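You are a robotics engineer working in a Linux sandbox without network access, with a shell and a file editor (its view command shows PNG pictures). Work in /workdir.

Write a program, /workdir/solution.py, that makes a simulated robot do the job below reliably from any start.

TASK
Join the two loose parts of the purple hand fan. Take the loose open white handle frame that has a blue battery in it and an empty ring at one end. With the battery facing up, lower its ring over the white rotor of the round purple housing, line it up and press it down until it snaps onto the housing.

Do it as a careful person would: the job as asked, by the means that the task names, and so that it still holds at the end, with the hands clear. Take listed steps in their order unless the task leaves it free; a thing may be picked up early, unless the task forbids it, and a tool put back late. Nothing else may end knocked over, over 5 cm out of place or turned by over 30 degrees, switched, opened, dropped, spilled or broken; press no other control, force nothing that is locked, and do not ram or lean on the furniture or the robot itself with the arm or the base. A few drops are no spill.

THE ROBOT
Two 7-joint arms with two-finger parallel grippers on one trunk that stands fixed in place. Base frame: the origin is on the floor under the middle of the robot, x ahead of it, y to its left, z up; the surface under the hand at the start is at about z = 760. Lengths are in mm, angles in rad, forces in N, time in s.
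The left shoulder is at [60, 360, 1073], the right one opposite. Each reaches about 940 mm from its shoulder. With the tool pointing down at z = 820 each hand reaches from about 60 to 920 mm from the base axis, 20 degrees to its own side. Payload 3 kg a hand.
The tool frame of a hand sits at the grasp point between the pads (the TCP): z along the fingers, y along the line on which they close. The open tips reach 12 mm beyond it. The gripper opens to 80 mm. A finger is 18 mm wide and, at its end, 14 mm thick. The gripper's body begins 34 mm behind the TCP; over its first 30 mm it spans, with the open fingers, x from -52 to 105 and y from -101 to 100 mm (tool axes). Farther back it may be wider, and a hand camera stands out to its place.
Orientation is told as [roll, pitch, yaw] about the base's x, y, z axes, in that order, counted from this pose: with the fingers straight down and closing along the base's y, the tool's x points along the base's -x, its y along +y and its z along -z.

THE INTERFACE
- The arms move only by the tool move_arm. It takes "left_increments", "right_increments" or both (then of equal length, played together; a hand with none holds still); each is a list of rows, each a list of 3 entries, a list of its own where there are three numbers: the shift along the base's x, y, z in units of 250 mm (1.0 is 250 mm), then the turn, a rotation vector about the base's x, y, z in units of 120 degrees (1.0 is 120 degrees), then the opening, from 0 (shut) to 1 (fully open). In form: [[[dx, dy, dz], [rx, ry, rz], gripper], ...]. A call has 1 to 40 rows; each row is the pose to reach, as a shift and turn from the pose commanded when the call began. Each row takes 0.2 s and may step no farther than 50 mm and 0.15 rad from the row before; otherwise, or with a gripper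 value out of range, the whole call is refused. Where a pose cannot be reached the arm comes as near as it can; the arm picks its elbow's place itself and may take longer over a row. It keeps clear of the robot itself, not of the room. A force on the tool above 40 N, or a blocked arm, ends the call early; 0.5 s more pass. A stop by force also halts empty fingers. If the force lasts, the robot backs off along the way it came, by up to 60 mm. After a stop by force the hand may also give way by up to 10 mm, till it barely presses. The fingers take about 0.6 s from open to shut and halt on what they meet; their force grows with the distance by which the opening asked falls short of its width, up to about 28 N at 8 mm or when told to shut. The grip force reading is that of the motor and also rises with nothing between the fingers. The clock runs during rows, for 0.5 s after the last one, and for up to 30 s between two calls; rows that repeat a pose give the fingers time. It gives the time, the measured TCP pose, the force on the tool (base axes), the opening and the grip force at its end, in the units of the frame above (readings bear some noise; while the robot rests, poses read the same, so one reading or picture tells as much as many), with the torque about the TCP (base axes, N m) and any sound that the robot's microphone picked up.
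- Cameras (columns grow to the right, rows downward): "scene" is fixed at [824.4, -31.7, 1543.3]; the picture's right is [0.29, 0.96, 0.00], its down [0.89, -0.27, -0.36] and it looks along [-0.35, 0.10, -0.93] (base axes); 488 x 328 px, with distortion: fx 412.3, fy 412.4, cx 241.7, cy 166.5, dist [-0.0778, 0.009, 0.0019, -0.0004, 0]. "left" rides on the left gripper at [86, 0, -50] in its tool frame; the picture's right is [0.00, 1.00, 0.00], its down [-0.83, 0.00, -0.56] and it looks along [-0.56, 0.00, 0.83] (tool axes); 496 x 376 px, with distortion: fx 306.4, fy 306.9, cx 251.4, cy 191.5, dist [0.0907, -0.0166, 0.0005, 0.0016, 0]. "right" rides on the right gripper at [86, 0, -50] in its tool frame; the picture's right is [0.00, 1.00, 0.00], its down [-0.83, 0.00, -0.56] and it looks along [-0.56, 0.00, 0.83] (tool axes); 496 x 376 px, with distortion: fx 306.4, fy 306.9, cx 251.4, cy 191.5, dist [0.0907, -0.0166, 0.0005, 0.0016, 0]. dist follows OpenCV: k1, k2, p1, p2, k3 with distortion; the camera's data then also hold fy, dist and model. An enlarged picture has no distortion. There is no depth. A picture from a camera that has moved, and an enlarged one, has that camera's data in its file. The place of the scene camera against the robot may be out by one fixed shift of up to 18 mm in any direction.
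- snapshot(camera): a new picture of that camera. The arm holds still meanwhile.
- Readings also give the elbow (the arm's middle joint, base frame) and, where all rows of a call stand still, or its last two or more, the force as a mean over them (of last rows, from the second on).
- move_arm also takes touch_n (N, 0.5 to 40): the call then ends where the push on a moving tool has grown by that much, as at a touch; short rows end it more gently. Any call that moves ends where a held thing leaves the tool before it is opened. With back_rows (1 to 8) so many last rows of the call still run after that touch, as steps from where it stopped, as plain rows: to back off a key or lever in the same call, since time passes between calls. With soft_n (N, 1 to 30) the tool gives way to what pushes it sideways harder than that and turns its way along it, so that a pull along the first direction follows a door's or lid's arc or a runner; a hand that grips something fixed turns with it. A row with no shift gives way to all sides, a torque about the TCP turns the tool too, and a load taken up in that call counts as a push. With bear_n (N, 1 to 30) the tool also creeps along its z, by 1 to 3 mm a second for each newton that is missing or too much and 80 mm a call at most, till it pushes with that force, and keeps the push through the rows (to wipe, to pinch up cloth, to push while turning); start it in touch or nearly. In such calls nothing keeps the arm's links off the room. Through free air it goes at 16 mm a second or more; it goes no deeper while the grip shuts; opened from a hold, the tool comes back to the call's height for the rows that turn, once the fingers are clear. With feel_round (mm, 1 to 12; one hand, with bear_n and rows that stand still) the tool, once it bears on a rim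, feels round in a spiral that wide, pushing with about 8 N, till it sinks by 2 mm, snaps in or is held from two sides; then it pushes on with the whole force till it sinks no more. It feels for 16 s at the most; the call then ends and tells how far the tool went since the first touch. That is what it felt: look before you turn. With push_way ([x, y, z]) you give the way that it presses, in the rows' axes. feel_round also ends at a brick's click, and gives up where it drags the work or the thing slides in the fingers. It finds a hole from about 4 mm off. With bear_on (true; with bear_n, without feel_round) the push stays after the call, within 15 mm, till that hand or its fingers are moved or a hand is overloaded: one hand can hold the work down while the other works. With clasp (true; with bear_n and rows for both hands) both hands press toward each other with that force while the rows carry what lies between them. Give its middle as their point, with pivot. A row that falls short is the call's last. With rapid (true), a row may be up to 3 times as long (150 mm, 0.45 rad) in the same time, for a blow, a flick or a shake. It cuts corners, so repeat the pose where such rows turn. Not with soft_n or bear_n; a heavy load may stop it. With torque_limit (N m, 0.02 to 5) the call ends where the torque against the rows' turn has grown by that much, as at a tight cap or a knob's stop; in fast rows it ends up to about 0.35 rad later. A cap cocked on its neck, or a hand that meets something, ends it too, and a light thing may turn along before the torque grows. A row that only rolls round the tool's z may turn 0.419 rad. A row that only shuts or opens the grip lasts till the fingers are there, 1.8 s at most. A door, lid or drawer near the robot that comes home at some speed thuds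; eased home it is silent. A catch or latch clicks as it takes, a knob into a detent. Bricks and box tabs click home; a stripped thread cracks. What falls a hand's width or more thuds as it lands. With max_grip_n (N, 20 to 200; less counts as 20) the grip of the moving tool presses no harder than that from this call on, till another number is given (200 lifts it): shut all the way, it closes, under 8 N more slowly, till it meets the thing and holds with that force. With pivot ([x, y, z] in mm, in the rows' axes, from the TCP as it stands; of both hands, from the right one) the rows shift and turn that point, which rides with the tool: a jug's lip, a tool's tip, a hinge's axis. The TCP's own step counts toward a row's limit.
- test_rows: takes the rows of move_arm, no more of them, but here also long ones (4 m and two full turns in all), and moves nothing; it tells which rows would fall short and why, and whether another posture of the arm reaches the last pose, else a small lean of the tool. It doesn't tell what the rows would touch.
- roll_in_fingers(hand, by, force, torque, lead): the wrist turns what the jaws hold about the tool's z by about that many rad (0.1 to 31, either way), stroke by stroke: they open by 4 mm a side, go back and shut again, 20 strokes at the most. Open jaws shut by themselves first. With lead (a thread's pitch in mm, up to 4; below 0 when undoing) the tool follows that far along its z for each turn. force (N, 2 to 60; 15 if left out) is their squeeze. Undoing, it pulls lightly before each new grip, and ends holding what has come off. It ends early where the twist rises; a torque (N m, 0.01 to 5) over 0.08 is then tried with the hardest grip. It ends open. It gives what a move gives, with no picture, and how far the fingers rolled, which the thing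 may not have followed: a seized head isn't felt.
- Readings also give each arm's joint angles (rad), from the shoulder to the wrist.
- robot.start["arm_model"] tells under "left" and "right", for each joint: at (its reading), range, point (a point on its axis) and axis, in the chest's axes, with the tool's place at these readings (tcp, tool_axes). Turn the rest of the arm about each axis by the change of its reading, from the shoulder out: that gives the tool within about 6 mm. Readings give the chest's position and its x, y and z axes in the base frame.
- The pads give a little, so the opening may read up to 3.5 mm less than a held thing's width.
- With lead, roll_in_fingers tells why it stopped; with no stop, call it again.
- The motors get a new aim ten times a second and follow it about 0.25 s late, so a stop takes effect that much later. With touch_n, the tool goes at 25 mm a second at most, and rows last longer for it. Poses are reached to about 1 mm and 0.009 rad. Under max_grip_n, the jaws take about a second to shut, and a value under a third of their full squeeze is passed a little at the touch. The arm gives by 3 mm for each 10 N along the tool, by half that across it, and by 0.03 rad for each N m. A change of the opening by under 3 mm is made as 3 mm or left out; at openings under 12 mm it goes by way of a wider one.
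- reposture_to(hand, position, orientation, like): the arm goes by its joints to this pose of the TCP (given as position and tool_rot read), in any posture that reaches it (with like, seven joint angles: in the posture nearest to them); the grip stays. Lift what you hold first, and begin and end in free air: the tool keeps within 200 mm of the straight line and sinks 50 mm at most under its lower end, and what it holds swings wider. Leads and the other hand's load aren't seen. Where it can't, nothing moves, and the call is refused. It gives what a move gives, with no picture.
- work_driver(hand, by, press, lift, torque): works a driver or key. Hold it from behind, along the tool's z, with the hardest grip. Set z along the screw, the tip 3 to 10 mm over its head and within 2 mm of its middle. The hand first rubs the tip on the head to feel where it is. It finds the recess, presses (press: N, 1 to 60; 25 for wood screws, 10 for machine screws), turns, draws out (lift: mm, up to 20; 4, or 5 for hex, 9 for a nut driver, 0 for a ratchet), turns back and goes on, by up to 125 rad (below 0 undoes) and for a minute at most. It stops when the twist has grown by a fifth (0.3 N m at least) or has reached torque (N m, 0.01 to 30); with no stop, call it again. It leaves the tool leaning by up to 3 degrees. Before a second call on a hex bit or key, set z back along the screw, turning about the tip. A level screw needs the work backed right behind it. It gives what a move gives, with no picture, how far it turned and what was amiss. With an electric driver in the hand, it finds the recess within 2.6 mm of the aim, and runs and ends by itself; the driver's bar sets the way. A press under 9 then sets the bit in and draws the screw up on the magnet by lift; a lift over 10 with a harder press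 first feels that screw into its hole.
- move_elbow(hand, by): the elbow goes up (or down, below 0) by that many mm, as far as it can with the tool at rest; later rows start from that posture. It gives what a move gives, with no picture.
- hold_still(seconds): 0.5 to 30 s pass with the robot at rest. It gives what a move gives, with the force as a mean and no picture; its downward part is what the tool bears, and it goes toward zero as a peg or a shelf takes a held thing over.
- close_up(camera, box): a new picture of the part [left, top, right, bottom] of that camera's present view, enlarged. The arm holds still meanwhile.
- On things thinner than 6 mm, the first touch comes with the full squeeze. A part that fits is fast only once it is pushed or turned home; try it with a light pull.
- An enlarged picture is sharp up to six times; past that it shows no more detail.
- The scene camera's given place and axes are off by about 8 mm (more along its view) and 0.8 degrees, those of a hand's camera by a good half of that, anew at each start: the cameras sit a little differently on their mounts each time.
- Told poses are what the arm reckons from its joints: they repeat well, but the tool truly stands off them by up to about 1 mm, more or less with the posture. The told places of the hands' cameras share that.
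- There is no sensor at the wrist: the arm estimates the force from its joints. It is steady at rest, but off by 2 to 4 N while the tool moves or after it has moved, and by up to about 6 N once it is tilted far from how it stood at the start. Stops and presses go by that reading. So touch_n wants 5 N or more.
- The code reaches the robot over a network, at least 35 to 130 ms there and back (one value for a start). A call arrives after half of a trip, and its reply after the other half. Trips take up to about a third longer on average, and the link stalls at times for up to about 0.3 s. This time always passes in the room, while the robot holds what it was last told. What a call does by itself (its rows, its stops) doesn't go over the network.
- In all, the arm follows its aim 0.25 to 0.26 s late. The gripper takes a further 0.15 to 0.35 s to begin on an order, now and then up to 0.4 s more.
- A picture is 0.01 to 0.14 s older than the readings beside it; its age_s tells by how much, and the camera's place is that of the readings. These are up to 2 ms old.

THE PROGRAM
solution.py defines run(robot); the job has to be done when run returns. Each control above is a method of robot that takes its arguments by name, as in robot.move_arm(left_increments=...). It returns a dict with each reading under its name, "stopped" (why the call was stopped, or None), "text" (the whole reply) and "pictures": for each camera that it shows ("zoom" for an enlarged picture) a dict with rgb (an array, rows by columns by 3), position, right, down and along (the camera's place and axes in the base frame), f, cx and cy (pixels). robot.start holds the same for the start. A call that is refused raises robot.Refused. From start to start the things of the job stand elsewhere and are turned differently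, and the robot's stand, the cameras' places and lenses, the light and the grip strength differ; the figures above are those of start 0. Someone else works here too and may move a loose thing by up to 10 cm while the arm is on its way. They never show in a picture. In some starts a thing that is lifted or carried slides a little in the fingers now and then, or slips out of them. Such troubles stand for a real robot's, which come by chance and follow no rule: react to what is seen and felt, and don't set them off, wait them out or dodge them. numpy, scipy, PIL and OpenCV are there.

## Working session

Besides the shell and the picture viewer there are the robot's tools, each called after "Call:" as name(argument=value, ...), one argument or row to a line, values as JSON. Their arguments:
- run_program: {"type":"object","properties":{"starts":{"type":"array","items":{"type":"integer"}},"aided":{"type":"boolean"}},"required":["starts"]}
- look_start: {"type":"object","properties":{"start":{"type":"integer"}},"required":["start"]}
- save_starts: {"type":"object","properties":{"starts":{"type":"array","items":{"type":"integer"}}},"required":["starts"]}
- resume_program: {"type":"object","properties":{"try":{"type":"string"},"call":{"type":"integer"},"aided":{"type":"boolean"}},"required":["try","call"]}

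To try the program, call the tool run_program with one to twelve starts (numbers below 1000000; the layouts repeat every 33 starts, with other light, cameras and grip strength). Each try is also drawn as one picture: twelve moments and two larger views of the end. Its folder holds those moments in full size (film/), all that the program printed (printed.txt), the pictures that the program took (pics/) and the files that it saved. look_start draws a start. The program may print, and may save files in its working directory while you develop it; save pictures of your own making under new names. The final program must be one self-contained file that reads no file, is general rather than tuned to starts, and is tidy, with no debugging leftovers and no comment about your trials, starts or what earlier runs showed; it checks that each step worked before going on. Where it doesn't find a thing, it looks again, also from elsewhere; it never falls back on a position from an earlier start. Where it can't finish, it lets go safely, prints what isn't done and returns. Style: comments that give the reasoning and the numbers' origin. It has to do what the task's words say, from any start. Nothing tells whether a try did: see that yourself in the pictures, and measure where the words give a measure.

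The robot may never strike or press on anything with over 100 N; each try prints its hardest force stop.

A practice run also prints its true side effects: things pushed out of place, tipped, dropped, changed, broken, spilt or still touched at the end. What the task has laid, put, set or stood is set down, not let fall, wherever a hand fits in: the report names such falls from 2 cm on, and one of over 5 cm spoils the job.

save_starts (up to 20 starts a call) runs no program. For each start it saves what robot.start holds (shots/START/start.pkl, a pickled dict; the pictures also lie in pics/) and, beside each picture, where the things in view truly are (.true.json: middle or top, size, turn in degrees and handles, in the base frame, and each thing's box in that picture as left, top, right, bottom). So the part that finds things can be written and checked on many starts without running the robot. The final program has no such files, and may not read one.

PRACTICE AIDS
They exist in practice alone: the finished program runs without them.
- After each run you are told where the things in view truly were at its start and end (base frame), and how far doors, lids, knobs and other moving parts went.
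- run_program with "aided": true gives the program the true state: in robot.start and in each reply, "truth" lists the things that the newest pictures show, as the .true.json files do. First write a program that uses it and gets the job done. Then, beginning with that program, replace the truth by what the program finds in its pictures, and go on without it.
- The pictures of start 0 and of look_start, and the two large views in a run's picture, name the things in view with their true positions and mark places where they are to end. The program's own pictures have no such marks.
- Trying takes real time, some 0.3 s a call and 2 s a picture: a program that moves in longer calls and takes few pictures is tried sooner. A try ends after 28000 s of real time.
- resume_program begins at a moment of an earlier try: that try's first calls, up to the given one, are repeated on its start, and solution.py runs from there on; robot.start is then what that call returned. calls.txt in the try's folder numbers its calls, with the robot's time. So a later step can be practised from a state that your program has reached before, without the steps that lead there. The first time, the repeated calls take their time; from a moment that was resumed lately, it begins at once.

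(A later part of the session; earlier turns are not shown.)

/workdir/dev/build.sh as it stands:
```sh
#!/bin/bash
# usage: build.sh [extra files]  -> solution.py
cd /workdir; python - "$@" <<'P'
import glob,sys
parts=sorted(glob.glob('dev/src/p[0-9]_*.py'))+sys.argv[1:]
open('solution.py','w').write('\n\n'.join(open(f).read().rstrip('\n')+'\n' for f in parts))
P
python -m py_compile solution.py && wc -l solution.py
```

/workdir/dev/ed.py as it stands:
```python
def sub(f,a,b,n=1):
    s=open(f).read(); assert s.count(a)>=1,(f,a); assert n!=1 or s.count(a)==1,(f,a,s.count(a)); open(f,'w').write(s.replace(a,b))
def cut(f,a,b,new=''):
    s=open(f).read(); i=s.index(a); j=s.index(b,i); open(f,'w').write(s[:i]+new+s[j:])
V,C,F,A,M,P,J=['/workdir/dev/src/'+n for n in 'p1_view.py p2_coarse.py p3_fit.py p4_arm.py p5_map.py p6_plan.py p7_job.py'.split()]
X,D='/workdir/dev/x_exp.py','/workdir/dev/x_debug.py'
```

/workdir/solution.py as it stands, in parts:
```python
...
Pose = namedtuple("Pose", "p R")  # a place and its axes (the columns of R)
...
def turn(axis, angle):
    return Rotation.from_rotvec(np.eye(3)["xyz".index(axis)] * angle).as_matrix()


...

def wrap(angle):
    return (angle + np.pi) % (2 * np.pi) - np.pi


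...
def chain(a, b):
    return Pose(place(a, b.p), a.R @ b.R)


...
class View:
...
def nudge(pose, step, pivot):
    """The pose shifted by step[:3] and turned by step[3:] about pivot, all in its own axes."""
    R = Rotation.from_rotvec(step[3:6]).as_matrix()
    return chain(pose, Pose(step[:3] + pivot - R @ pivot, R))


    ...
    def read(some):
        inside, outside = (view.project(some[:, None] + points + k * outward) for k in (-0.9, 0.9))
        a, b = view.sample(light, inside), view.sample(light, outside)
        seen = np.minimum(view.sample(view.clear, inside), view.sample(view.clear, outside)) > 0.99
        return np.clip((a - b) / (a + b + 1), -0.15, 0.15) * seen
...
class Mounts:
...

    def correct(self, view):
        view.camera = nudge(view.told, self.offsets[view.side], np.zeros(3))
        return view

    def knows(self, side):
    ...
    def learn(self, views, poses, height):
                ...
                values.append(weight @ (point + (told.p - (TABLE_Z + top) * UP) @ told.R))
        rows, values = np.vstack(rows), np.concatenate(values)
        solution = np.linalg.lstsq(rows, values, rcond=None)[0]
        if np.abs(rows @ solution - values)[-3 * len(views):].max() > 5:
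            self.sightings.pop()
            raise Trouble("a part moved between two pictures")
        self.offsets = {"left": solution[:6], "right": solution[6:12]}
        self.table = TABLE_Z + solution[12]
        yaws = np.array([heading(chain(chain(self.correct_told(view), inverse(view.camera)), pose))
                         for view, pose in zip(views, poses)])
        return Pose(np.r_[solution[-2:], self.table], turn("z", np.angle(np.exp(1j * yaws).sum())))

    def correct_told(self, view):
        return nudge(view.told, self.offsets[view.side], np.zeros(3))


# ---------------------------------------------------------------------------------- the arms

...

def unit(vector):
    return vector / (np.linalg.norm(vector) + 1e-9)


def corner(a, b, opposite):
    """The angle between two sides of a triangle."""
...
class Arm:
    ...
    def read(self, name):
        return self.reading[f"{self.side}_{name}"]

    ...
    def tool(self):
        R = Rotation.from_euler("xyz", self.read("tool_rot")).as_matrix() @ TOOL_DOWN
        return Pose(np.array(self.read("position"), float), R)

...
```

```bash
cd /workdir && cat dev/src/p5_map.py dev/src/p6_plan.py
```

```text
# ------------------------------------------------------------------ what stands on the table

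STEREO_CELL = 1.5
LOWEST = 7.0                      # anything lower is lost in the map's noise
LOW = 16.0                        # the outline of a lying fan's rounded handle seems about so high
TALLEST = 70.0                    # a whole fan, the tallest thing near the parts


def stereo_points(views, table):
    """Points of the things in the first view, from views taken side by side and looking down.

    The pictures are laid flat on the table; whatever stands above it then appears shifted from
    one to the next, by more the higher it is. Only outlines and patterns give points.
    """
    eye = views[0].camera.p
    grid = level_grid(eye, 300, STEREO_CELL, table)
    size = grid.shape[1::-1]
    flats = [view.lay_flat(grid) for view in views]
    detail = [cv2.GaussianBlur(rgb, (0, 0), 0.7) - cv2.GaussianBlur(rgb, (0, 0), 3) for rgb, _ in flats]
    usable = [ndimage.binary_erosion(known, iterations=5).astype(np.float32) for _, known in flats]
    # Even steps in that shift, from the floor to about 130 mm over the table.
    shifts = np.arange(-0.68, 0.5, 0.0125)
    costs = []
    for shift in shifts:
        height = (eye[2] - table) * shift / (1 + shift)
        total, count = 0, 1e-3
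        for view, image, ok in zip(views[1:], detail[1:], usable[1:]):
            other = view.camera.p
            near, far = (1 - height / (e[2] - table) for e in (eye, other))
            origin = other + (eye + (grid[0, 0] - eye) * near - other) / far
            offset = (origin - grid[0, 0]) / STEREO_CELL
            warp = np.array([[near / far, 0, offset[0]], [0, near / far, offset[1]]])
            image, ok = (cv2.warpAffine(a, warp, size, flags=cv2.INTER_LINEAR | cv2.WARP_INVERSE_MAP)
                         for a in (image, ok))
            total = total + ok * cv2.transform(cv2.absdiff(image, detail[0]), np.ones((1, 3)))
            count = count + ok
        costs.append(np.where(count > 1.9, cv2.GaussianBlur(total, (0, 0), 1.7), np.inf))
    costs = np.array(costs)
    best = np.clip(costs.argmin(0), 1, len(shifts) - 2)
    before, least, after = (np.minimum(np.take_along_axis(costs, best[None] + k, 0)[0], 1e6) for k in (-1, 0, 1))
    costs[np.abs(np.arange(len(shifts))[:, None, None] - best) <= 4] = np.inf
    rival = costs.min(0)
    sure = (usable[0] > 0) & (np.maximum(before, after) < 1e6) & np.isfinite(rival) & (rival > 1.35 * least + 2)
    fine = np.clip((before - after) / (2 * (before - 2 * least + after) + 1e-6), -0.5, 0.5)
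    shift = shifts[best] + 0.0125 * fine
    # A true surface has neighbours at its height; a chance match has not.
    agree = sum(np.roll(sure, d, (0, 1)) & (np.abs(np.roll(shift, d, (0, 1)) - shift) < 0.02)
                for d in np.ndindex(5, 5) for d in [(d[0] - 2, d[1] - 2)])
    # The motor's red lead is limp and belongs to the housing.
    red, blue = tints(flats[0][0])
    lead = ndimage.binary_dilation((red > 0.1) & (red > blue + 0.2), iterations=4)
    # The mat beside an outline borrows its shift, so it is left out.
    keep = sure & (agree >= 12) & ~lead & ~is_mat(*flats[0])
    return eye + (grid[keep] - eye) / (1 + shift[keep, None])


def is_mat(rgb, known):
    """The green of the table's mat; a sheen pales it but keeps its hue."""
    hue, saturation, _ = cv2.split(cv2.cvtColor(cv2.GaussianBlur(rgb, (0, 0), 0.6) / 255, cv2.COLOR_RGB2HSV))
    greenish = known & (np.abs(hue - 150) < 32) & (saturation > 0.12)
    return greenish & (np.abs(hue - np.median(hue[greenish])) < 22) if greenish.any() else greenish


class TableMap:
    """Heights over the table, where its mat is bare, and how far it reaches; without the parts."""
    CELL = 2.0

    def __init__(self, surveys, table, housing, frame):
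        self.table = table
        self.grid = level_grid((650, 0), (550, 900), self.CELL, table)
        self.heights = np.zeros(self.grid.shape[:2], np.float32)
        self.bare = np.zeros(self.grid.shape[:2], bool)
        seen, measured = np.zeros_like(self.bare), np.zeros_like(self.bare)
        for views in surveys:
            points = stereo_points(views, table)
            np.maximum.at(self.heights, self.cells(points), np.minimum(points[:, 2] - table, TALLEST))
            flats = [view.lay_flat(self.grid) for view in views]
            self.bare |= np.any([is_mat(*flat) for flat in flats], 0)
            seen |= flats[0][1]
            measured |= ndimage.binary_erosion(np.all([known for _, known in flats], 0), iterations=8)
        outline = self.mat_outline()
        self.inside = ndimage.distance_transform_edt(outline) * self.CELL
        # Nothing tall floats over bare mat: such a point is a chance match.
        empty = outline & (ndimage.uniform_filter((self.bare | ~outline) * 1., 9) > 0.9)
        self.heights[empty & (self.heights > 22)] = 0
        # A flat rail is let into the table; its shiny edges seem higher than they are.
        self.heights[self.long_strips(seen & outline & ~self.bare) & (self.heights < LOW)] = 0
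        own = ndimage.distance_transform_edt(self.parts(housing, frame) == 0) * self.CELL < 12
        self.heights[own] = 0
        self.bare |= own & outline
        # A speck that stands alone is a chance match too; even a wire loop gives more cells than that.
        raised = self.heights >= LOWEST
        labels, _ = ndimage.label(ndimage.binary_dilation(raised, iterations=3))
        size = np.bincount(labels.ravel(), raised.ravel())[labels]
        self.heights[raised & (size < 20)] = 0
        unknown = ndimage.binary_opening(~measured & ~self.bare & (self.inside > 8), iterations=2)
        self.heights[unknown], self.unknown = TALLEST, self.grid[unknown]
        # Thin things that stick out of a tall one, like a fan's wire loop, count as part of it.
        near_tall = ndimage.distance_transform_edt(self.heights < LOW) * self.CELL < 30
        self.heights = np.maximum(self.heights, 12 * (near_tall & ~self.bare & (self.heights > 3)))
        # What is low, under 5 square cm and by itself is the motor's plug, which fits under the handle.
        self.heights[~near_tall & (size < 125)] = 0

    def long_strips(self, mask):
        """Where the mask runs straight for 300 mm, half as long again as a whole fan."""
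        strips = np.zeros(mask.shape, np.uint8)
        length = int(300 / self.CELL)
        lines = cv2.HoughLinesP(mask.astype(np.uint8), 1, RAD(0.5), length, minLineLength=length, maxLineGap=2)
        for x0, y0, x1, y1 in [] if lines is None else lines.reshape(-1, 4).tolist():
            cv2.line(strips, (x0, y0), (x1, y1), 1, 7)
        return strips > 0

    def mat_outline(self):
        labels, _ = ndimage.label(ndimage.binary_opening(self.bare, iterations=4))
        large = (np.bincount(labels.ravel()) > 1500)[labels] & (labels > 0)
        mask = np.zeros(self.bare.shape, np.uint8)
        if large.any():
            cv2.fillConvexPoly(mask, cv2.convexHull(cv2.findNonZero(large.astype(np.uint8))), 1)
        return mask > 0

    def cells(self, points):
        index = np.round((points - self.grid[0, 0]) / self.CELL).astype(int)
        return tuple(np.clip(index[..., k], 0, n - 1) for k, n in zip((1, 0), self.heights.shape))

    def parts(self, housing=None, frame=None):
        """Heights of the two parts alone."""
        heights = np.zeros_like(self.heights)
        shapes = [(frame, circle(RING_OUT, 0), RING_Z),
                  (frame, block([0, TAIL], [-WALL_OUT, WALL_OUT], [0]), BATTERY_Z),
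                  (housing, circle(RIM_OUT, 0), RIM_Z), (housing, circle(ROTOR_R, 0), ROTOR_Z)]
        for pose, corners, top in shapes:
            if pose is not None:
                rows, columns = self.cells(place(pose, corners))
                cv2.fillConvexPoly(heights, cv2.convexHull(np.stack([columns, rows], 1).astype(np.int32)), top)
        return heights

    def obstacles(self, margin, housing=None, frame=None):
        """A function that tells how deep the worst of some points lies in something."""
        reach = 2 * int(margin / self.CELL) + 1
        heights = cv2.dilate(np.maximum(self.heights, self.parts(housing, frame)),
                             cv2.getStructuringElement(cv2.MORPH_ELLIPSE, (reach, reach)))
        heights[heights < LOWEST] = -np.inf
        return lambda points: np.max(heights[self.cells(points)] + self.table - points[..., 2], -1)
# ---------------------------------------------------------------------------------- planning

NARROW, WIDE = 46.0, 74.0         # openings: round the handle or the rotor; round the housing
GRIP_AT = 56.0                    # behind the frame's button, and the whole ring stays in view
GRIPS_AT = (GRIP_AT, 70, 84, 98, 112, 124)       # these will do just to lay it somewhere else
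SEAT_Z = 14.0                     # height of the frame's floor with its ring in the housing
HOVER_Z = ROTOR_Z + 10
DETOUR = 12                       # cost of laying the frame down on the way
LEANS = RAD([0, 7, 14, 20, -7, -13, -17, -21])   # any more and the hand meets the battery or rotor
FOOTPRINT = np.concatenate([circle(RING_OUT, RING_FOOT)[::3], block(np.linspace(25, TAIL, 12), [-17, 0, 17], [0])])

Hold = namedtuple("Hold", "arm lean at")                   # how a hand holds the frame
Shift = namedtuple("Shift", "arm grip path")               # the housing's way to a better place
Press = namedtuple("Press", "arm lean angle")              # the hand on the ring; angle to the handle
Plan = namedtuple("Plan", "cost shift hold direct press")


def cheapest(options):
    """The possible ones of some (cost, ...), the cheapest first."""
    return sorted((option for option in options if np.isfinite(option[0])), key=lambda option: option[0])


def best_of(options):
    return next(iter(cheapest(options)), (np.inf, None))


def lean_cost(pitch):
    """Upright is best. Leaning back, the camera comes close to the ring and sees it less well."""
    return 9 * pitch if pitch > 0 else 100 * pitch ** 2 + 120 * max(-pitch - RAD(17), 0)


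def hand_points(opening):
    """The undersides of fingers, body and camera, in the tool's axes."""
    def fingers(ys, z):
        ys = opening / 2 + np.array(ys)
        return block([-9, -3, 3, 9], np.r_[ys, -ys], [z])
    camera = block(np.linspace(70, 105, 5), np.linspace(-22, 22, 6), [-34])     # its face slants up from there
    return np.concatenate([fingers([2, 8, 14], FINGER_TIP), fingers([20], -10), fingers([28], -25),
                           block(np.linspace(-40, 40, 11), np.linspace(-101, 101, 26), [-34]),
                           camera + np.outer(105 - camera[:, 0], [0, 0, -np.tan(CAMERA_SLANT)])])


def holding(frame, hold):
    """The stance that holds the frame's side walls, the fingertips 3.5 mm over its floor."""
    height = 3.5 + FINGER_TIP * np.cos(hold.lean) + 9 * abs(np.sin(hold.lean))
    return Stance(place(frame, [hold.at, 0, height]), heading(frame), hold.lean + pitch_of(frame))


def pressing(housing, press):
    """The stance that has two fingertips on the ring, left and right of the rotor."""
    tips = Stance(housing.p + (SEAT_Z + RING_Z) * UP, heading(housing) + press.angle, press.lean)
    # A leaning finger touches with its corner, which belongs over the ring's middle.
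    return tips._replace(p=place(tips.pose, [7 * (press.lean > 0), 0, -FINGER_TIP]))


def lifted(pose, mm):
    return Pose(pose.p + mm * UP, pose.R)


def close_to(a, b, within):
    """Whether two standing poses differ by less than so many mm and so many degrees."""
    off = chain(inverse(a), b)
    return np.linalg.norm(off.p) < within and abs(heading(off)) < RAD(within)


def standing(pose, table):
    """The pose set upright on the table."""
    return Pose(np.r_[pose.p[:2], table], turn("z", heading(pose)))


def shifted(housing, angle, slide):
    """The housing swung round its cooling plate and slid toward it.

    The plate trails on its leads. It hardly turns or moves while the housing swings by up to 50
    degrees about a point 28 mm toward it, and goes up to 38 mm away from it or 20 mm nearer.
    """
    return nudge(housing, np.r_[slide * way(PLATE_WAY), 0, 0, angle], 28 * way(PLATE_WAY))


def shift_cost(home, angle, slide):
    """The motor's plug is dragged like the middle of its lead, and must stay within 50 mm of its place."""
    drag = np.linalg.norm(place(shifted(home, angle, slide), LEAD_MIDDLE) - place(home, LEAD_MIDDLE))
    return 6 + 5 * abs(angle) + abs(slide) / 10 + 3 * max(drag - 34, 0)


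class Planner:
    # Once let go, the handle slopes from the housing down to the table.
    HANDLE = block(np.linspace(36, TAIL, 20), np.linspace(-WALL_OUT, WALL_OUT, 7), [0])
    HANDLE[:, 2] = SEAT_Z * (TAIL - HANDLE[:, 0]) / (TAIL - RIM_OUT)

    def __init__(self, arms, table_map, housing, frame):
        self.arms, self.map, self.housing, self.frame = arms, table_map, housing, frame
        self.on_things = table_map.obstacles(0)
        self.in_things = table_map.obstacles(4)
        self.near_things = table_map.obstacles(14)
        self.in_things_or_housing = table_map.obstacles(4, housing=housing)
        self.in_things_or_frame = table_map.obstacles(4, frame=frame)

    def hand_cost(self, arm, stance, opening, depth_in):
        blocked = depth_in(place(stance.pose, hand_points(opening))) > -2
        return np.inf if blocked else arm.strain(stance)

    def room_cost(self, housing):
        """How badly the handle would lie on a housing that stands like this."""
        # The tail has to come down on the table, and the housing has to stand on it.
        inside = self.map.inside[self.map.cells(place(housing, [[TAIL - 4, 0, 0], [95, 0, 0], [0, 0, 0]]))]
        level = place(lifted(housing, SEAT_Z), self.HANDLE * [1, 1, 0])
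        if inside[1] < 8 or inside[2] < 24 or self.on_things(level) > 0:
            return np.inf
        # Over something low is a last resort: a plain white thing shows only by its low outline.
        sloping = place(housing, self.HANDLE)
        return (40 * (self.in_things(level) > 0) + 100 * (self.in_things(sloping) > 5)
                + 12 * (self.near_things(sloping) > 5) + 12 * (inside[0] < 8))

    def pick_cost(self, frame, hold):
        if np.linalg.norm((place(frame, [hold.at, 0, 0]) - hold.arm.shoulder)[:2]) > 805 + 230 * abs(hold.lean):
            return np.inf                         # plainly too far, which saves working out the posture
        return self.hand_cost(hold.arm, holding(frame, hold), NARROW, self.in_things_or_housing)

    def press(self, housing):
        """The best (cost, Press)."""
        presses = [Press(arm, lean, angle) for arm in self.arms for lean in RAD([0, 8, 16])
                   for angle in RAD([0, 25, -25, 180, 155, -155])]
        return best_of((self.hand_cost(press.arm, pressing(housing, press), NARROW, self.in_things)
                        + lean_cost(press.lean) + 0.5 * abs(np.sin(press.angle)) + 0.3 * (abs(press.angle) > 1), press)
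                       for press in presses)

    def shift(self, goal):
        """The best (cost, Shift) that takes the housing by its wall, clear of the notch."""
        change = chain(inverse(self.housing), goal)
        pivot = 28 * way(PLATE_WAY)
        step = np.r_[place(change, pivot) - pivot, 0, 0, heading(change)]
        path = [nudge(self.housing, step * k, pivot) for k in np.linspace(0, 1, 7)]
        if any(self.in_things_or_frame(place(pose, circle(RIM_OUT, 3))) > 5 for pose in path[1:]):
            return np.inf, None
        options = []
        for arm in self.arms:
            for angle in RAD([0, 25, -25, 180, 155, -155]):
                for pitch in RAD([0, 10, -10, 18]):
                    stances = [Stance(pose.p + RIM_Z * UP, heading(self.housing) + step[5] * k + angle, pitch)
                               for pose, k in zip(path, np.linspace(0, 1, 7))]
                    # The wrist cannot pass its stop with the housing in the fingers.
                    if np.ptp([arm.unwound(s).yaw - s.yaw for s in stances]) < 1:
                        cost = max(self.hand_cost(arm, s, WIDE, self.in_things_or_frame) for s in stances[::3])
                        options.append((cost + lean_cost(pitch), Shift(arm, stances[0], stances)))
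        return best_of(options)

    def seating_holds(self, housing):
        """(cost, Hold) for the ways to hold the frame over a housing that stands like this."""
        options = []
        for hold in [Hold(arm, lean, GRIP_AT) for arm in self.arms for lean in LEANS]:
            seat, hover = (holding(lifted(housing, z), hold) for z in (SEAT_Z, HOVER_Z))
            cost = max(self.hand_cost(hold.arm, seat, NARROW, self.in_things), hold.arm.strain(hover))
            options.append((cost + lean_cost(hold.lean), hold))
        return cheapest(options)

    def picking_holds(self):
        """(cost, Hold) for the ways to pick the frame up where it lies."""
        holds = [Hold(arm, lean, at) for arm in self.arms for lean in LEANS[:4] for at in GRIPS_AT]
        return cheapest((self.pick_cost(self.frame, hold) + lean_cost(hold.lean) + abs(hold.at - BALANCE_AT) / 15, hold)
                        for hold in holds)

    def rescue_hold(self):
        """For a frame that may lie anyhow: at its balance point, the camera leaning clear of the ring."""
        holds = [Hold(arm, lean, at) for arm in self.arms for lean in LEANS for at in GRIPS_AT]
        return best_of((self.pick_cost(self.frame, hold) + 30 * abs(hold.lean - RAD(14))
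                        + abs(hold.at - BALANCE_AT) / 10, hold) for hold in holds)[1]

    def best_hold(self, housing):
        """(cost, Hold, whether the frame can be taken straight from where it lies)."""
        options = []
        for cost, hold in self.seating_holds(housing):
            fetch = self.pick_cost(self.frame, hold)
            options.append((cost + min(fetch, DETOUR), hold, fetch < DETOUR))
        return min(options, key=lambda option: option[0], default=(np.inf, None, False))

    def plan(self, home):
        """The cheapest way to join the parts; the housing stays within safe moves from home."""
        moved = not close_to(self.housing, home, 5)       # then only real need moves it again
        places = [(0, self.housing)]
        for angle in RAD(np.arange(-50, 51, 10)):
            for slide in (0, -13, -26, -38, 10, 20):
                goal = shifted(home, angle, slide)
                stays = close_to(goal, self.housing, 2.5)     # no shift is more exact than that
                places.append((1 if stays else 24 * moved + shift_cost(home, angle, slide), goal))
        best = Plan(np.inf, None, None, False, None)
        for cost, goal in cheapest((cost + self.room_cost(goal), goal) for cost, goal in places):
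            if cost >= best.cost:
                break
            hold_cost, hold, direct = self.best_hold(goal)
            if cost + hold_cost < best.cost:
                press_cost, press = self.press(goal)
                grip_cost, shift = (0, None) if close_to(goal, self.housing, 2.5) else self.shift(goal)
                cost += hold_cost + press_cost + grip_cost
                if cost < best.cost:
                    best = Plan(cost, shift, hold, direct, press)
        return best if best.hold else None

    def fall_cost(self, frame):
        """How badly the frame would land if it slipped out of the fingers here."""
        frame = standing(frame, self.map.table)
        u, v, _ = place(inverse(frame), self.housing.p)
        # On the housing it stays upright only if its ring comes straight at the rotor.
        on_housing = -45 < u < TAIL + 20 and abs(v) < 48 and (abs(v) > 10 or u > 15)
        on_things = self.in_things(place(frame, FOOTPRINT * [1, 1, 0])) > 12
        off_table = self.map.inside[self.map.cells(place(frame, [[0, 0, 0], [BALANCE_AT, 0, 0]]))].min() < 15
        return 1 * on_housing + 1 * on_things + 3 * off_table

    def route(self, arm, goal, in_hand):
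        """Level stances, 16 mm apart, on the safest way to carry the frame to the goal."""
        start = arm.aim._replace(p=np.r_[arm.aim.p[:2], goal.p[2]])
        corners = [goal._replace(p=goal.p + turn("z", goal.yaw) @ offset)
                   for offset in block(*[[65, -65, 0, 130, -130]] * 2, [0])]
        behind = goal._replace(p=goal.p + 65 * way(goal.yaw))
        detours = [[]] + [[c] for c in corners] + [[c, behind] for c in corners]
        options = []
        for via in detours:
            route = [start] + path_through([start, *via, goal], 16)
            cost = sum(0.15 + self.fall_cost(chain(s.pose, in_hand)) for s in route)
            options.append((cost + sum(map(arm.strain, via)), route))
        return best_of(options)[1]

    def bare_spots(self, frame, keep_off):
        """(cost, pose) of places near the frame where it could lie, keep_off from the housing."""
        footprint = np.concatenate([block(np.linspace(-34, TAIL + 6, 24), np.linspace(-32, 32, 9), [0]),
                                    block([GRIP_AT - 12, GRIP_AT + 12], [-44, 44], [0])])
        # The frame balances well ahead of its last 25 mm, so these may hang over the table's edge.
        support = block([-RING_OUT, TAIL - 25, TAIL + 10], [-WALL_OUT, WALL_OUT], [0])
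        empty = self.map.bare | (self.map.inside < 6)
        middle_now = place(frame, [65, 0, 0])
        middles = level_grid(middle_now, 400, 15, self.map.table).reshape(-1, 3)
        options = []
        for angle in RAD(np.arange(-165, 181, 15)):
            R = turn("z", heading(frame) + angle)
            origins = middles - R @ [65, 0, 0]
            inside = self.map.inside[self.map.cells(origins[:, None] + support @ R.T)]
            origins, inside = (a[inside[:, :4].min(1) > 4] for a in (origins, inside))
            points = origins[:, None] + footprint @ R.T
            free = (empty[self.map.cells(points)].mean(1) > 0.99) & (self.near_things(points) < 0)
            free &= np.linalg.norm(points - self.housing.p, axis=2).min(1) > keep_off
            ways = np.linspace(middle_now, origins + R @ [65, 0, 0], 10)[..., :2]
            over_housing = np.linalg.norm(ways[3:] - self.housing.p[:2], axis=2).min(0) < 60
            costs = (np.linalg.norm(ways[-1] - ways[0], axis=1) / 60 + abs(angle) + 3 * over_housing
                     + 3 * (1 - ramp(inside.min(1), 0, 15)))
            options += [(cost, Pose(origin, R)) for cost, origin in zip(costs[free], origins[free])]
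        return cheapest(options)

    def resting_place(self, frame, keep_off, *choices):
        """The best bare spot that one hold out of each choice can reach, and the first of these holds."""
        best = (np.inf, None, None)
        least = sum(choice[0][0] for choice in choices) if all(choices) else np.inf
        for cost, pose in self.bare_spots(frame, keep_off):
            if cost + least >= best[0]:
                break
            picks = []
            for choice in choices:
                picks += cheapest((extra + self.pick_cost(pose, hold), hold) for extra, hold in choice)[:1]
            if len(picks) == len(choices) and cost + sum(extra for extra, _ in picks) < best[0]:
                best = (cost + sum(extra for extra, _ in picks), pose, picks[0][1])
        return best[1:]
```

```bash
cd /workdir && sed -n 1,300p dev/src/p7_job.py
```

```text
# ----------------------------------------------------------------------------------- the job

Survey = namedtuple("Survey", "middle views")
RING_MIDDLE = np.array([0, 0, RING_FOOT])
ATTEMPTS = 20


def rubbing(stance, width):
    """A level spiral out from the stance, and back."""
    return [stance._replace(p=stance.p + width * k * way(13 * k)) for k in np.linspace(0.35, 1, 14)] + [stance]


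class Job:
    def __init__(self, robot):
        self.robot = robot
        self.arms = [Arm(robot, "left"), Arm(robot, "right")]
        self.mounts = Mounts()
        self.surveys, self.map, self.plan = [], None, None
        self.housing = self.frame = None      # where they were last seen
        self.taken_from = None                # where the frame last lay well
        self.home = None                      # the housing before this program moved it
        self.doubt = 0                        # how far the housing may be from there
        self.hold = None                      # how the frame is or was last held
        self.in_hand = None                   # while it is held: its pose in that tool's axes
        self.tips = [0.]                      # and by how much it may have tipped from that pose
        self.ring_is_on = False               # whether the ring has come down onto the housing
        self.astray = False                   # whether the frame may have fallen and lie anyhow
        self.parked = set()

    @property
    def table(self):
        return self.mounts.table

    @property
    def snapped(self):
        return any(arm.heard_snap for arm in self.arms)

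    def carried(self):
        return chain(self.hold.arm.tool, self.in_hand)

    def load(self, sag=0.):
        """The undersides of the hand and the held frame, in the tool's axes; its heavy end may sag."""
        frame = place(self.in_hand, FOOTPRINT)
        tips = [*self.tips, sag * np.sign(self.hold.at - BALANCE_AT)]
        return np.concatenate([hand_points(2 * WALL_OUT)] + [frame @ turn("y", tip) for tip in tips])

    def planner(self):
        return Planner(self.arms, self.map, self.housing, self.frame)

    # ---- moving

    def park(self, arm):
        if arm not in self.parked:
            angle = RAD(20) * np.sign(arm.shoulder[1])
            rest = Stance(arm.shoulder * [1, 1, 0] + 550 * way(angle) + (self.table + 270) * UP, angle, 0.)
            if arm.move(*arm.route(arm.unwound(rest), self.table + 200), opening=80.) or arm.is_twisted():
                arm.reposture(rest)
            self.parked.add(arm)

    def go(self, arm, stance, opening=80., sequel=None):
        """Take an empty hand to the stance, over everything on the table."""
        self.park(self.arms[arm is self.arms[0]])
        self.parked.discard(arm)
        arm.travel(arm.unwound(stance, sequel), self.table + TALLEST + 40, opening=opening)

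    def step(self, arm, *stances, **options):
        stop = arm.move(*stances, **options)
        if stop:
            raise Trouble(f"the {arm.side} arm was stopped: {stop}")

    def set_fingers(self, arm, opening):
        arm.play([arm.aim] * 5, opening)

    # ---- looking

    def bare_picture(self, arm):
        return self.mounts.correct(View(self.robot.snapshot(camera=arm.side)["pictures"][arm.side], arm.side))

    def picture(self, arm):
        view = self.bare_picture(arm)
        view.hide_fingers(arm.tool, arm.read("finger_gap"))
        return view

    def close_up(self, arm, point, size):
        """An enlarged picture that reaches about size mm to each side of the point."""
        whole = View(self.robot.start["pictures"][arm.side], arm.side)
        whole.told = chain(arm.tool, Pose(CAMERA_AT, CAMERA_AXES))
        limits = np.array(whole.clear.shape[::-1])
        half = np.minimum(size * pixels_per_mm(self.mounts.correct(whole), point) / limits[1], 0.5) * limits
        middle = np.clip(whole.project(point), half, limits - half)
        box = [int(v) for v in np.r_[middle - half, middle + half]]
        view = View(self.robot.close_up(camera=arm.side, box=box)["pictures"]["zoom"], arm.side)
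        self.mounts.correct(view).hide_fingers(arm.tool, arm.read("finger_gap"))
        return view

    def look_through_ring(self):
        """Measure how the frame sits in the fingers; returns the view with the frame masked."""
        arm = self.hold.arm
        view = self.bare_picture(arm)               # the ring is in front of the fingers
        fit = fit_held_frame(view, self.carried())
        if fit is None:
            self.tips = RAD([-45, -20, 0, 20, 45])      # tipped any farther, it meets the gripper
            raise Trouble("the ring is not where the hand should hold it")
        self.in_hand = chain(inverse(arm.tool), fit.pose)
        view.hide_frame(fit.pose)
        view.hide_fingers(arm.tool, arm.read("finger_gap"))
        return view

    def viewpoint(self, arms, point, distance, pitches, other_yaw=None):
        """The easiest (arm, stance) that looks at the point; if it can, well apart from other_yaw."""
        options = []
        for arm in arms:
            for angle in RAD(np.arange(0, 360, 15)):
                for k, pitch in enumerate(pitches):
                    stance = arm.unwound(looking_at(point, distance, angle, pitch))
                    cost = 3 * k + 0.3 * abs(stance.yaw - arm.aim.yaw) + np.linalg.norm(point - arm.shoulder) / 100
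                    if other_yaw is not None:
                        cost += 15 * max(RAD(75) - abs(wrap(angle - other_yaw)), 0)
                    options.append((cost + 2 * arm.strain(stance), arm, stance))
        cost, arm, stance = min(options, key=lambda option: option[0])
        if not np.isfinite(cost):
            raise OutOfSight("no hand can look there")
        return arm, stance

    def survey(self, spot, reuse=90):
        """Three pictures from 400 mm above the spot, 60 mm apart, unless some near it are at hand."""
        spot = np.r_[spot[:2], self.table]
        for survey in self.surveys:
            if np.linalg.norm(survey.middle - spot) < reuse:
                return survey
        arm, stance = self.viewpoint(self.arms, spot, 400, [CAMERA_SLANT, RAD(20)])
        self.go(arm, stance)
        views = [self.picture(arm)]
        for side in (1, -1):
            self.step(arm, stance._replace(p=stance.p - 60 * way(arm.azimuth(stance.p) + side * np.pi / 4)))
            views.append(self.picture(arm))
        self.surveys.append(Survey(spot, views))
        return self.surveys[-1]

    def spots(self, last, guesser, offset):
        """Where to look for a part: where it was, where the scene camera has it, then all over."""
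        if last is not None:
            yield place(last, offset)
        for fresh in (False, True):
            if fresh:
                for arm in self.arms:
                    self.park(arm)
            scene = (self.robot.snapshot(camera="scene") if fresh else self.robot.start)["pictures"]["scene"]
            for _, guess in guesser(View(scene), (650, 0), (400, 800), self.table)[:2]:
                yield place(guess, offset)
        for y in (-150, 150, -450, 450):
            for x in (780, 550):
                yield np.array([x, y, self.table])

    def guesses(self, last, guesser, offset, least):
        """Likely poses of a part, from the hand cameras' surveys of one spot after another."""
        tried = []
        for spot in self.spots(last, guesser, offset):
            try:
                survey = self.survey(spot)
            except OutOfSight:
                continue
            if not any(survey is other for other in tried):
                tried.append(survey)
                view = self.mounts.correct(survey.views[0])
                found = guesser(view, survey.middle, 240, self.table)
                yield from (guess for score, guess in found[:2] if score > least)

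    def inspect_housing(self, guess, arms):
        """From straight above, where the notch shows, and then from another side."""
        point = guess.p + RIM_Z * UP
        arm, stance = self.viewpoint(arms, point, 165, [CAMERA_SLANT, RAD(24)])
        self.go(arm, stance)
        first = self.close_up(arm, point, 55)
        fit = fit_housing(first, guess, self.mounts.margin(arm.side) + 2, from_above=True)
        if fit is None:
            return None
        self.go(*self.viewpoint([arm], point, 165, [RAD(10), RAD(22), CAMERA_SLANT], stance.yaw))
        second = self.close_up(arm, point, 55)
        again = fit_housing(second, fit.pose, self.mounts.margin(arm.side))
        return again and self.mounts.learn([first, second], [fit.pose, again.pose], RIM_Z)

    def find_housing(self):
        last = self.housing
        for guess in self.guesses(last, housing_guesses, [0, 0, 0], 0.1):
            found = self.inspect_housing(guess, self.arms)
            if found:
                if last is None or not close_to(last, found, 12):
                    self.home = found
                self.doubt = 0
                return found
        raise DeadEnd("the purple housing was not found")

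    def find_frame(self):
        # In full view the frame scores about 0.5, other round things under 0.2.
        for guess in self.guesses(self.frame, frame_guesses, [50, 0, 0], 0.2):
            return guess
        self.astray = self.frame is not None
        raise DeadEnd("the frame was not found lying with its battery up")

    def draw_map(self):
        surveys = [[self.mounts.correct(view) for view in survey.views] for survey in self.surveys]
        self.map = TableMap(surveys, self.table, self.housing, self.frame)

    def look_round(self):
        self.surveys = []
        self.housing = self.find_housing()
        self.frame = self.taken_from = self.find_frame()
        # Each part needs the map all round it.
        for point in (self.housing.p, place(self.frame, [50, 0, 0])):
            with suppress(OutOfSight):
                self.survey(point)
        self.draw_map()
        # Whatever the map does not show counts as tall, and the hand needs 150 mm round the housing.
        distances = np.linalg.norm(self.map.unknown - self.housing.p, axis=1)
        if (distances < 150).any():
            with suppress(OutOfSight):
                self.survey(self.map.unknown[distances.argmin()], reuse=0)
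            self.draw_map()

    # ---- acting

    def shift_housing(self, shift):
        """Make room for the handle, hardly lifting, so that the cooling plate stays flat."""
        arm = shift.arm
        if not self.mounts.knows(arm.side) and not self.inspect_housing(self.housing, [arm]):
            raise Trouble("the housing has been moved")
        self.go(arm, shift.grip._replace(p=shift.grip.p + 75 * UP + 20 * way(shift.grip.yaw)), WIDE, shift.grip)
        fit = fit_housing(self.picture(arm), self.housing, 4)
        if fit is None:
            raise Trouble("the housing has been moved")
        slip = (fit.pose.p - self.housing.p) * [1, 1, 0]
        turns = arm.aim.yaw - shift.grip.yaw
        path = [Stance(s.p + slip, s.yaw + turns, s.pitch) for s in shift.path]
        self.step(arm, path[0].raised(36))
        self.step(arm, path[0], stride=6, touch_n=10)
        self.set_fingers(arm, 0.)
        try:
            if abs(arm.read("finger_gap") - 2 * RIM_OUT) > 4:
                raise Trouble("the fingers did not close on the housing")
            self.step(arm, *[s.raised(3) for s in path], path[-1], stride=4, touch_n=15)
        finally:
            self.set_fingers(arm, WIDE)
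            self.housing = Pose(np.r_[arm.tool.p[:2], self.table], turn("z", arm.aim.yaw - path[0].yaw) @ self.housing.R)
        self.step(arm, arm.aim.raised(40), stride=10)
        found = self.inspect_housing(self.housing, [arm])
        if found is None:
            raise Trouble("the housing is not where it was put")
        self.housing = found

    def pick_frame(self, hold):
        arm = hold.arm
        views, poses = [], []
        grip = holding(self.frame, hold)
        if not self.mounts.knows(arm.side):
            self.go(*self.viewpoint([arm], place(self.frame, [40, 0, RING_Z]), 200,
                                    [CAMERA_SLANT, RAD(20), RAD(5)], grip.yaw))
            views.append(self.picture(arm))
        # From here, and leaning a little more, the whole ring is in view.
        above = holding(self.frame, Hold(arm, min(hold.lean + RAD(12), LEANS.max()), GRIP_AT)).raised(75)
        self.go(arm, arm.within_reach(above), sequel=grip)
        views.append(self.picture(arm))
        for view in views:
            fit = fit_frame(view, self.frame, self.mounts.margin(arm.side), 0)
            if fit is None:
                self.astray = True
                raise Trouble("the frame has been moved")
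            poses.append(fit.pose)
        self.frame = self.taken_from = self.mounts.learn(views, poses, RING_Z)
        self.take_frame(hold)

    def take_frame(self, hold):
        arm = hold.arm
        grip = arm.facing(holding(self.frame, hold))
        self.step(arm, grip.raised(70), opening=NARROW)
        self.step(arm, grip.raised(25))
        if arm.move(grip, stride=6, touch_n=8) or arm.read("ft_force")[2] > 4:
            if arm.tool.p[2] > grip.p[2] + 3:
                raise Trouble("a finger came down on something")
            self.step(arm, arm.aim.raised(2.5))       # the jaws must not scrape over the table
        self.set_fingers(arm, 0.)
        if abs(arm.read("finger_gap") - 2 * WALL_OUT) > 2.5:
            self.set_fingers(arm, NARROW)
            self.astray = True
            raise Trouble("the fingers did not close on the frame")
        self.hold, self.in_hand, self.tips = hold, chain(inverse(arm.tool), self.frame), [0.]

    def aim_for(self, goal):
        """The stance that brings the held frame to the goal, making up for the arm's present lag."""
        arm, now = self.hold.arm, self.carried()
        aim = Stance(arm.aim.p, arm.aim.yaw + wrap(heading(goal) - heading(now)),
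                     arm.aim.pitch + pitch_of(goal) - pitch_of(now))
        ring = place(self.in_hand, RING_MIDDLE)
        wanted = place(arm.aim.pose, ring) + place(goal, RING_MIDDLE) - place(now, RING_MIDDLE)
        return aim._replace(p=wanted - aim.pose.R @ ring)

    def carry(self, goal):
        """Take the frame to a stance, as low as its way allows, so that a slip does no harm."""
        arm = self.hold.arm
        goal = arm.unwound(goal)
```

```bash
cd /workdir && sed -n 300,580p dev/src/p7_job.py
```

```text
        goal = arm.unwound(goal)
        start, *route = self.planner().route(arm, goal, self.in_hand)
        route = [start] + [arm.within_reach(s) for s in route]
        # It keeps 7 mm over what the map shows, even if it slides in the fingers on the way,
        # and as much over things too flat for the map and over a housing that has been lost.
        level, sagging = (np.array([place(s.pose, self.load(sag)) for s in route]) for sag in (0., RAD(22)))
        unseen = self.table + (ROTOR_Z if self.doubt else LOWEST)
        lifts = 7 + np.maximum(self.map.obstacles(8, housing=self.housing)(sagging), unseen - level[..., 2].min(1))
        route = [s.raised(mm) for s, mm in zip(route, ndimage.maximum_filter1d(lifts, 3))]
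        self.step(arm, *route, goal, stride=18)

    def let_go(self):
        arm = self.hold.arm
        self.frame, self.in_hand = self.carried(), None
        self.set_fingers(arm, NARROW)
        self.step(arm, arm.aim.raised(35), stride=8)

    def put_frame_down(self, spot):
        """A frame that has tipped in the fingers is levelled again by the table."""
        arm = self.hold.arm
        down = holding(spot, self.hold)
        self.carry(down.raised(self.table + 14 - place(down.pose, self.load())[:, 2].min()))
        arm.move(arm.facing(down).raised(-1), stride=3, touch_n=12)
        self.let_go()
        self.frame = spot

    def ring_to(self, height):
        """The stance that has the ring level at this height over the housing."""
        arm = self.hold.arm
        stance = self.aim_for(lifted(self.housing, height))
        if not LEANS.min() - RAD(4) < stance.pitch < LEANS.max() + RAD(4) or not arm.reaches(stance):
            raise Trouble("the frame has tipped too far in the fingers")
        return stance

    def see_housing(self, view):
        fit = fit_housing(view, self.housing, 2) or fit_housing(view, self.housing, 7)
        if fit:
            self.housing = standing(fit.pose, self.table)
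        return bool(fit)

    def line_up(self):
        """Ring and housing are measured in one picture, so the camera's own errors cancel."""
        arm = self.hold.arm
        if not self.see_housing(self.look_through_ring()):
            # The ring may hide the rim: go to where the rim shows through it.
            ring = place(self.carried(), RING_MIDDLE)
            sight = ring - place(arm.tool, CAMERA_AT)
            wanted = self.housing.p + RIM_Z * UP + sight * (HOVER_Z + RING_Z - RIM_Z) / sight[2]
            self.step(arm, arm.aim._replace(p=arm.aim.p + wanted - ring), stride=15)
            if not self.see_housing(self.look_through_ring()):
                self.doubt = 100
                raise Trouble("the housing has been moved")
        for _ in range(4):
            off = chain(inverse(self.housing), self.carried())
            if np.hypot(*off.p[:2]) < 1.5 and abs(heading(off)) < RAD(1.5) and abs(pitch_of(off)) < RAD(2):
                return
            self.step(arm, self.ring_to(HOVER_Z), stride=15)
            self.see_housing(self.look_through_ring())
        raise Trouble("the ring does not stay over the housing")

    def lower_ring(self):
        """Down over the rotor, to just above the rim."""
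        arm = self.hold.arm
        self.line_up()
        if self.map.obstacles(2)(place(self.ring_to(SEAT_Z).pose, hand_points(NARROW))) > 0:
            raise Trouble("held like this, the frame leaves the hand no room")
        for height in (HOVER_Z - 6, SEAT_Z + 14, SEAT_Z + 9, SEAT_Z + 6):
            self.step(arm, self.ring_to(height), stride=5, touch_n=8)

    def seat_ring(self):
        """The fit is closer than the arm's aim, so the ring is rubbed round till it drops in."""
        arm = self.hold.arm
        self.ring_is_on = True
        for width in (0, 2.2, 3):
            # Aiming 1 mm too low makes the arm push with 5 to 10 N; more would tip the frame.
            if arm.move(self.ring_to(SEAT_Z - 1), stride=1.5, touch_n=18) is None and width:
                self.step(arm, *rubbing(arm.aim, width))
            self.look_through_ring()
            # Lying on the rim, the ring stands 2.5 to 3 mm higher than in its seat.
            if place(self.carried(), [RING_IN, 0, 0])[2] < self.table + SEAT_Z + 1.7:
                break
        self.let_go()

    def see_frame_on_housing(self, arm):
        """Let go, the frame rests on the sill and with its tail on the table, 7 degrees off level."""
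        guess = nudge(lifted(self.housing, SEAT_Z), np.array([0, 0, 0, 0, RAD(7), 0]), np.array([RIM_OUT, 0, 0]))
        point = place(guess, [20, 0, RING_Z])
        stance = looking_at(point, 170, heading(guess), RAD(20))
        if not np.isfinite(arm.strain(stance)):
            _, stance = self.viewpoint([arm], point, 170, [CAMERA_SLANT, RAD(20)])
        up = np.array([SEAT_Z * UP, np.zeros(3)])
        for shift in (3, 7):
            self.go(arm, stance)
            view = self.picture(arm)
            fit = fit_frame(view, guess, shift, RAD(6), past_rotor(view, self.housing, FRAME_EDGES + up) - up)
            if fit:
                self.frame = fit.pose
                self.housing = standing(Pose(place(fit.pose, RING_MIDDLE), fit.pose.R), self.table)
                return
            _, stance = self.viewpoint([arm], point, 170, [CAMERA_SLANT, RAD(20)], stance.yaw)
        raise Trouble("the frame is not seen on the housing")

    def press_ring(self):
        """Press on the ring itself with both fingertips; pushed by its handle, it only tips."""
        self.ring_is_on, self.astray = False, True      # unless it snaps in, it has to be set anew
        arm = self.plan.press.arm
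        self.see_frame_on_housing(arm)
        stance = pressing(self.housing, self.plan.press)
        self.go(arm, stance.raised(25), NARROW, stance)
        stance = arm.facing(stance)
        self.step(arm, stance.raised(9), stride=8, touch_n=10)
        arm.move(stance.raised(-25), stride=1.5, touch_n=24)      # the catches take at about 18 N
        self.step(arm, stance.raised(30), stride=8)
        if not self.snapped:
            raise Trouble("the ring did not snap in")
        self.see_frame_on_housing(arm)

    def housing_comes_along(self):
        """Lift the frame by 8 mm: the rotor keeps its place in the picture only if it rises too."""
        arm = self.hold.arm
        before = self.picture(arm)
        self.step(arm, arm.aim.raised(8), stride=2)
        after = self.picture(arm)
        rotor = level_grid(self.housing.p, 14, 0.5, self.table + ROTOR_Z - 5)
        lift = after.camera.p - before.camera.p
        (was, stayed, rose), known = zip(before.lay_flat(rotor), after.lay_flat(rotor), after.lay_flat(rotor + lift))
        known = np.all(known, 0)
        return np.abs(rose - was)[known].sum() < np.abs(stayed - was)[known].sum()

    def lay_frame_flat(self, hold, floor_side):
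        """Take a frame that leans on something, or stands on its side, to a bare spot."""
        arm = hold.arm
        grip = holding(self.frame, hold)
        self.go(arm, grip.raised(55), 62., grip)
        arm.move(arm.facing(grip), stride=5, touch_n=8)
        self.set_fingers(arm, 0.)
        self.hold, self.in_hand, self.tips = hold, chain(inverse(arm.tool), self.frame), RAD([-12, 0, 12])
        gap, down = arm.read("finger_gap"), arm.aim
        if not BATTERY_Z - 6 < gap < 2 * WALL_OUT + 8:
            self.let_go()
            raise Trouble("the fingers did not close on the fallen frame")
        if np.linalg.norm(self.frame.p - self.housing.p) < 12:
            if self.housing_comes_along():        # then the ring sticks in it and needs only the press
                self.step(arm, down, stride=2)
                self.ring_is_on = True
                return self.let_go()
            self.step(arm, down.raised(ROTOR_Z), stride=4)
        spot, _ = self.planner().resting_place(self.frame, RIM_OUT + 25, [(0, hold)])
        spot = spot or self.taken_from
        if gap > BATTERY_Z + 5:
            return self.put_frame_down(spot)
        # On its side it is pushed over by its upper wall, and falls 22 mm toward its floor.
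        across = floor_side * spot.R[:, 1]
        self.put_frame_down(Pose(spot.p - 22 * across, spot.R))
        beside = arm.aim.raised(-11)
        self.step(arm, beside, beside._replace(p=beside.p + 46 * across), stride=4, touch_n=10)
        self.frame = spot

    def lies_flat(self, view):
        """Whether the frame lies flat where its battery was seen, its ring at either end."""
        for pose in (self.frame, nudge(self.frame, np.array([0, 0, 0, 0, 0, np.pi]), BATTERY_MIDDLE * way(0))):
            fit = fit_frame(view, pose, self.mounts.margin(view.side), RAD(9))
            if fit:
                self.frame = standing(fit.pose, self.table)
                return fit.pose.R[2, 2] > np.cos(RAD(4)) and fit.pose.p[2] < self.table + SEAT_Z / 2
        return False

    def recover_frame(self):
        """See how a fallen frame lies, until it lies flat or with its ring in the housing."""
        for _ in range(4):
            survey = self.survey(place(self.frame, [BATTERY_MIDDLE, 0, 0]), reuse=0)
            sightings = (frame_by_battery(view, self.frame, 200, self.table) for view in survey.views)
            self.frame, _ = next(filter(None, sightings), (self.frame, 0))
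            hold = self.planner().rescue_hold()
            if hold is None:
                break
            arm = hold.arm
            self.go(*self.viewpoint([arm], place(self.frame, [BATTERY_MIDDLE, 0, BATTERY_Z]), 230, [CAMERA_SLANT]))
            view = self.picture(arm)
            sighting = frame_by_battery(view, self.frame, 70, self.table)
            if sighting is None:
                break
            self.frame, floor_side = sighting
            if self.lies_flat(view):
                break
            self.lay_frame_flat(hold, floor_side)
            if self.ring_is_on:
                break
        self.astray = False

    def pass_frame_on(self, planner):
        """Lay the frame where a hand that can set it on the housing can take it."""
        spot, hold = planner.resting_place(self.frame, RIM_OUT + 15, planner.picking_holds()[:6],
                                           planner.seating_holds(self.housing)[:6])
        if spot is None:
            raise DeadEnd("the frame cannot be brought into reach of the hand that has to set it")
        self.pick_frame(hold)
        self.put_frame_down(spot)

    def make_ready(self):
        """Bring both parts to where one hand can join them."""
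        for _ in range(5):
            planner = self.planner()
            plan = self.plan = planner.plan(self.home)
            if plan is None:
                raise DeadEnd("there is no room or reach to set the frame on the housing")
            if plan.shift:
                self.shift_housing(plan.shift)
            elif not plan.direct:
                self.pass_frame_on(planner)
            else:
                return
        raise Trouble("the parts do not come to lie as planned")

    def attempt(self):
        if self.astray and not self.ring_is_on:
            self.recover_frame()
        if not self.ring_is_on:
            self.look_round()
            self.make_ready()
            self.pick_frame(self.plan.hold)
            self.carry(self.ring_to(HOVER_Z))
            self.lower_ring()
            self.seat_ring()
        self.press_ring()

    def lay_frame_aside(self):
        arm = self.hold.arm
        if arm.read("finger_gap") < BATTERY_Z - 6:
            self.frame, self.in_hand, self.astray = self.carried(), None, True
        elif self.ring_is_on:
            self.let_go()
        else:
            spot, _ = self.planner().resting_place(self.carried(), RIM_OUT + 15 + self.doubt, [(0, self.hold)])
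            self.put_frame_down(spot or self.taken_from)

    def clear_hands(self):
        """Lay down a frame that is still held, and lift both hands off the table's things."""
        for _ in range(3):
            try:
                if self.in_hand:
                    self.lay_frame_aside()
            except Trouble as reason:
                print(f"While laying the frame down: {reason}.")
        if self.in_hand:
            arm = self.hold.arm
            arm.move(arm.aim.raised(self.table - arm.aim.p[2]), stride=3, touch_n=8)
            self.frame, self.in_hand, self.astray = self.carried(), None, True
            self.set_fingers(arm, NARROW)
        for arm in self.arms:
            if arm.aim.p[2] < self.table + TALLEST + 30:
                arm.move(arm.aim.raised(self.table + TALLEST + 40 - arm.aim.p[2]), stride=15)
            if arm.is_twisted():
                self.park(arm)


def run(robot):
    job = Job(robot)
    troubles = []

    def try_to(step, *arguments):
        try:
            step(*arguments)
        except (Trouble, robot.Refused) as trouble:
            print(f"Trouble: {trouble}.")
            troubles.append(trouble)

    for _ in range(ATTEMPTS):
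        try_to(job.attempt)
        try_to(job.clear_hands)
        # A dead end may come from a poor look; only the fourth one is believed.
        if job.snapped or sum(isinstance(trouble, DeadEnd) for trouble in troubles) == 4:
            break
    for arm in job.arms:
        try_to(job.park, arm)
    print("The frame is snapped onto the housing." if job.snapped else
          "Not done: the frame is not snapped onto the housing.")
```

```bash
cd /workdir && cp -r dev/src dev/src_ctx10a && python - <<'E'
exec(open('dev/ed.py').read())
sub(A,'''def unit(vector):
    return vector / (np.linalg.norm(vector) + 1e-9)


''','')
sub(V,'''def wrap(angle):''','''def unit(vector):
    return vector / (np.linalg.norm(vector) + 1e-9)


def wrap(angle):''')
sub(F,'''    def correct(self, view):
        view.camera = nudge(view.told, self.offsets[view.side], np.zeros(3))
        return view
''','''    def true_camera(self, view):
        return nudge(view.told, self.offsets[view.side], np.zeros(3))

    def correct(self, view):
        view.camera = self.true_camera(view)
        return view
''')
sub(F,'''chain(chain(self.correct_told(view), inverse''','''chain(chain(self.true_camera(view), inverse''')
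sub(F,'''

    def correct_told(self, view):
        return nudge(view.told, self.offsets[view.side], np.zeros(3))
''','''
''')
sub(J,'''            self.housing = Pose(np.r_[arm.tool.p[:2], self.table], turn("z", arm.aim.yaw - path[0].yaw) @ self.housing.R)
''','''            swing = turn("z", arm.aim.yaw - path[0].yaw)
            self.housing = Pose(np.r_[arm.tool.p[:2], self.table], swing @ self.housing.R)
''')
E
dev/build.sh; python -m pyflakes solution.py 2>&1 | head; awk 'length>120' solution.py | wc -l
python - <<'E'
import ast,re,collections
src=open('/workdir/solution.py').read()
t=ast.parse(src)
defs=[]
for n in ast.walk(t):
    if isinstance(n,(ast.FunctionDef,ast.ClassDef)): defs.append(n.name)
for n in t.body:
    if isinstance(n,ast.Assign):
        for x in ast.walk(n):
            if isinstance(x,ast.Name) and isinstance(x.ctx,ast.Store): defs.append(x.id)
for d in sorted(set(defs)):
    c=len(re.findall(r'\b'+d+r'\b',src))
    if c<2: print('unused',d)
print(re.findall(r'(?i).*\b(?:trial|debug|truth|open\(|pickle|earlier run|start \d).*',src))
E
grep -n "print(" solution.py
```

```text
1716 solution.py
python3.13: No module named pyflakes
0
unused run
[]
1683:                print(f"While laying the frame down: {reason}.")
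1704:            print(f"Trouble: {trouble}.")
1715:    print("The frame is snapped onto the housing." if job.snapped else
```

```bash
cd /workdir && md5sum solution.py && cp solution.py dev/final_candidate_1.py
```

```text
029788922738d5033e5de59bc303e5a9  solution.py
```

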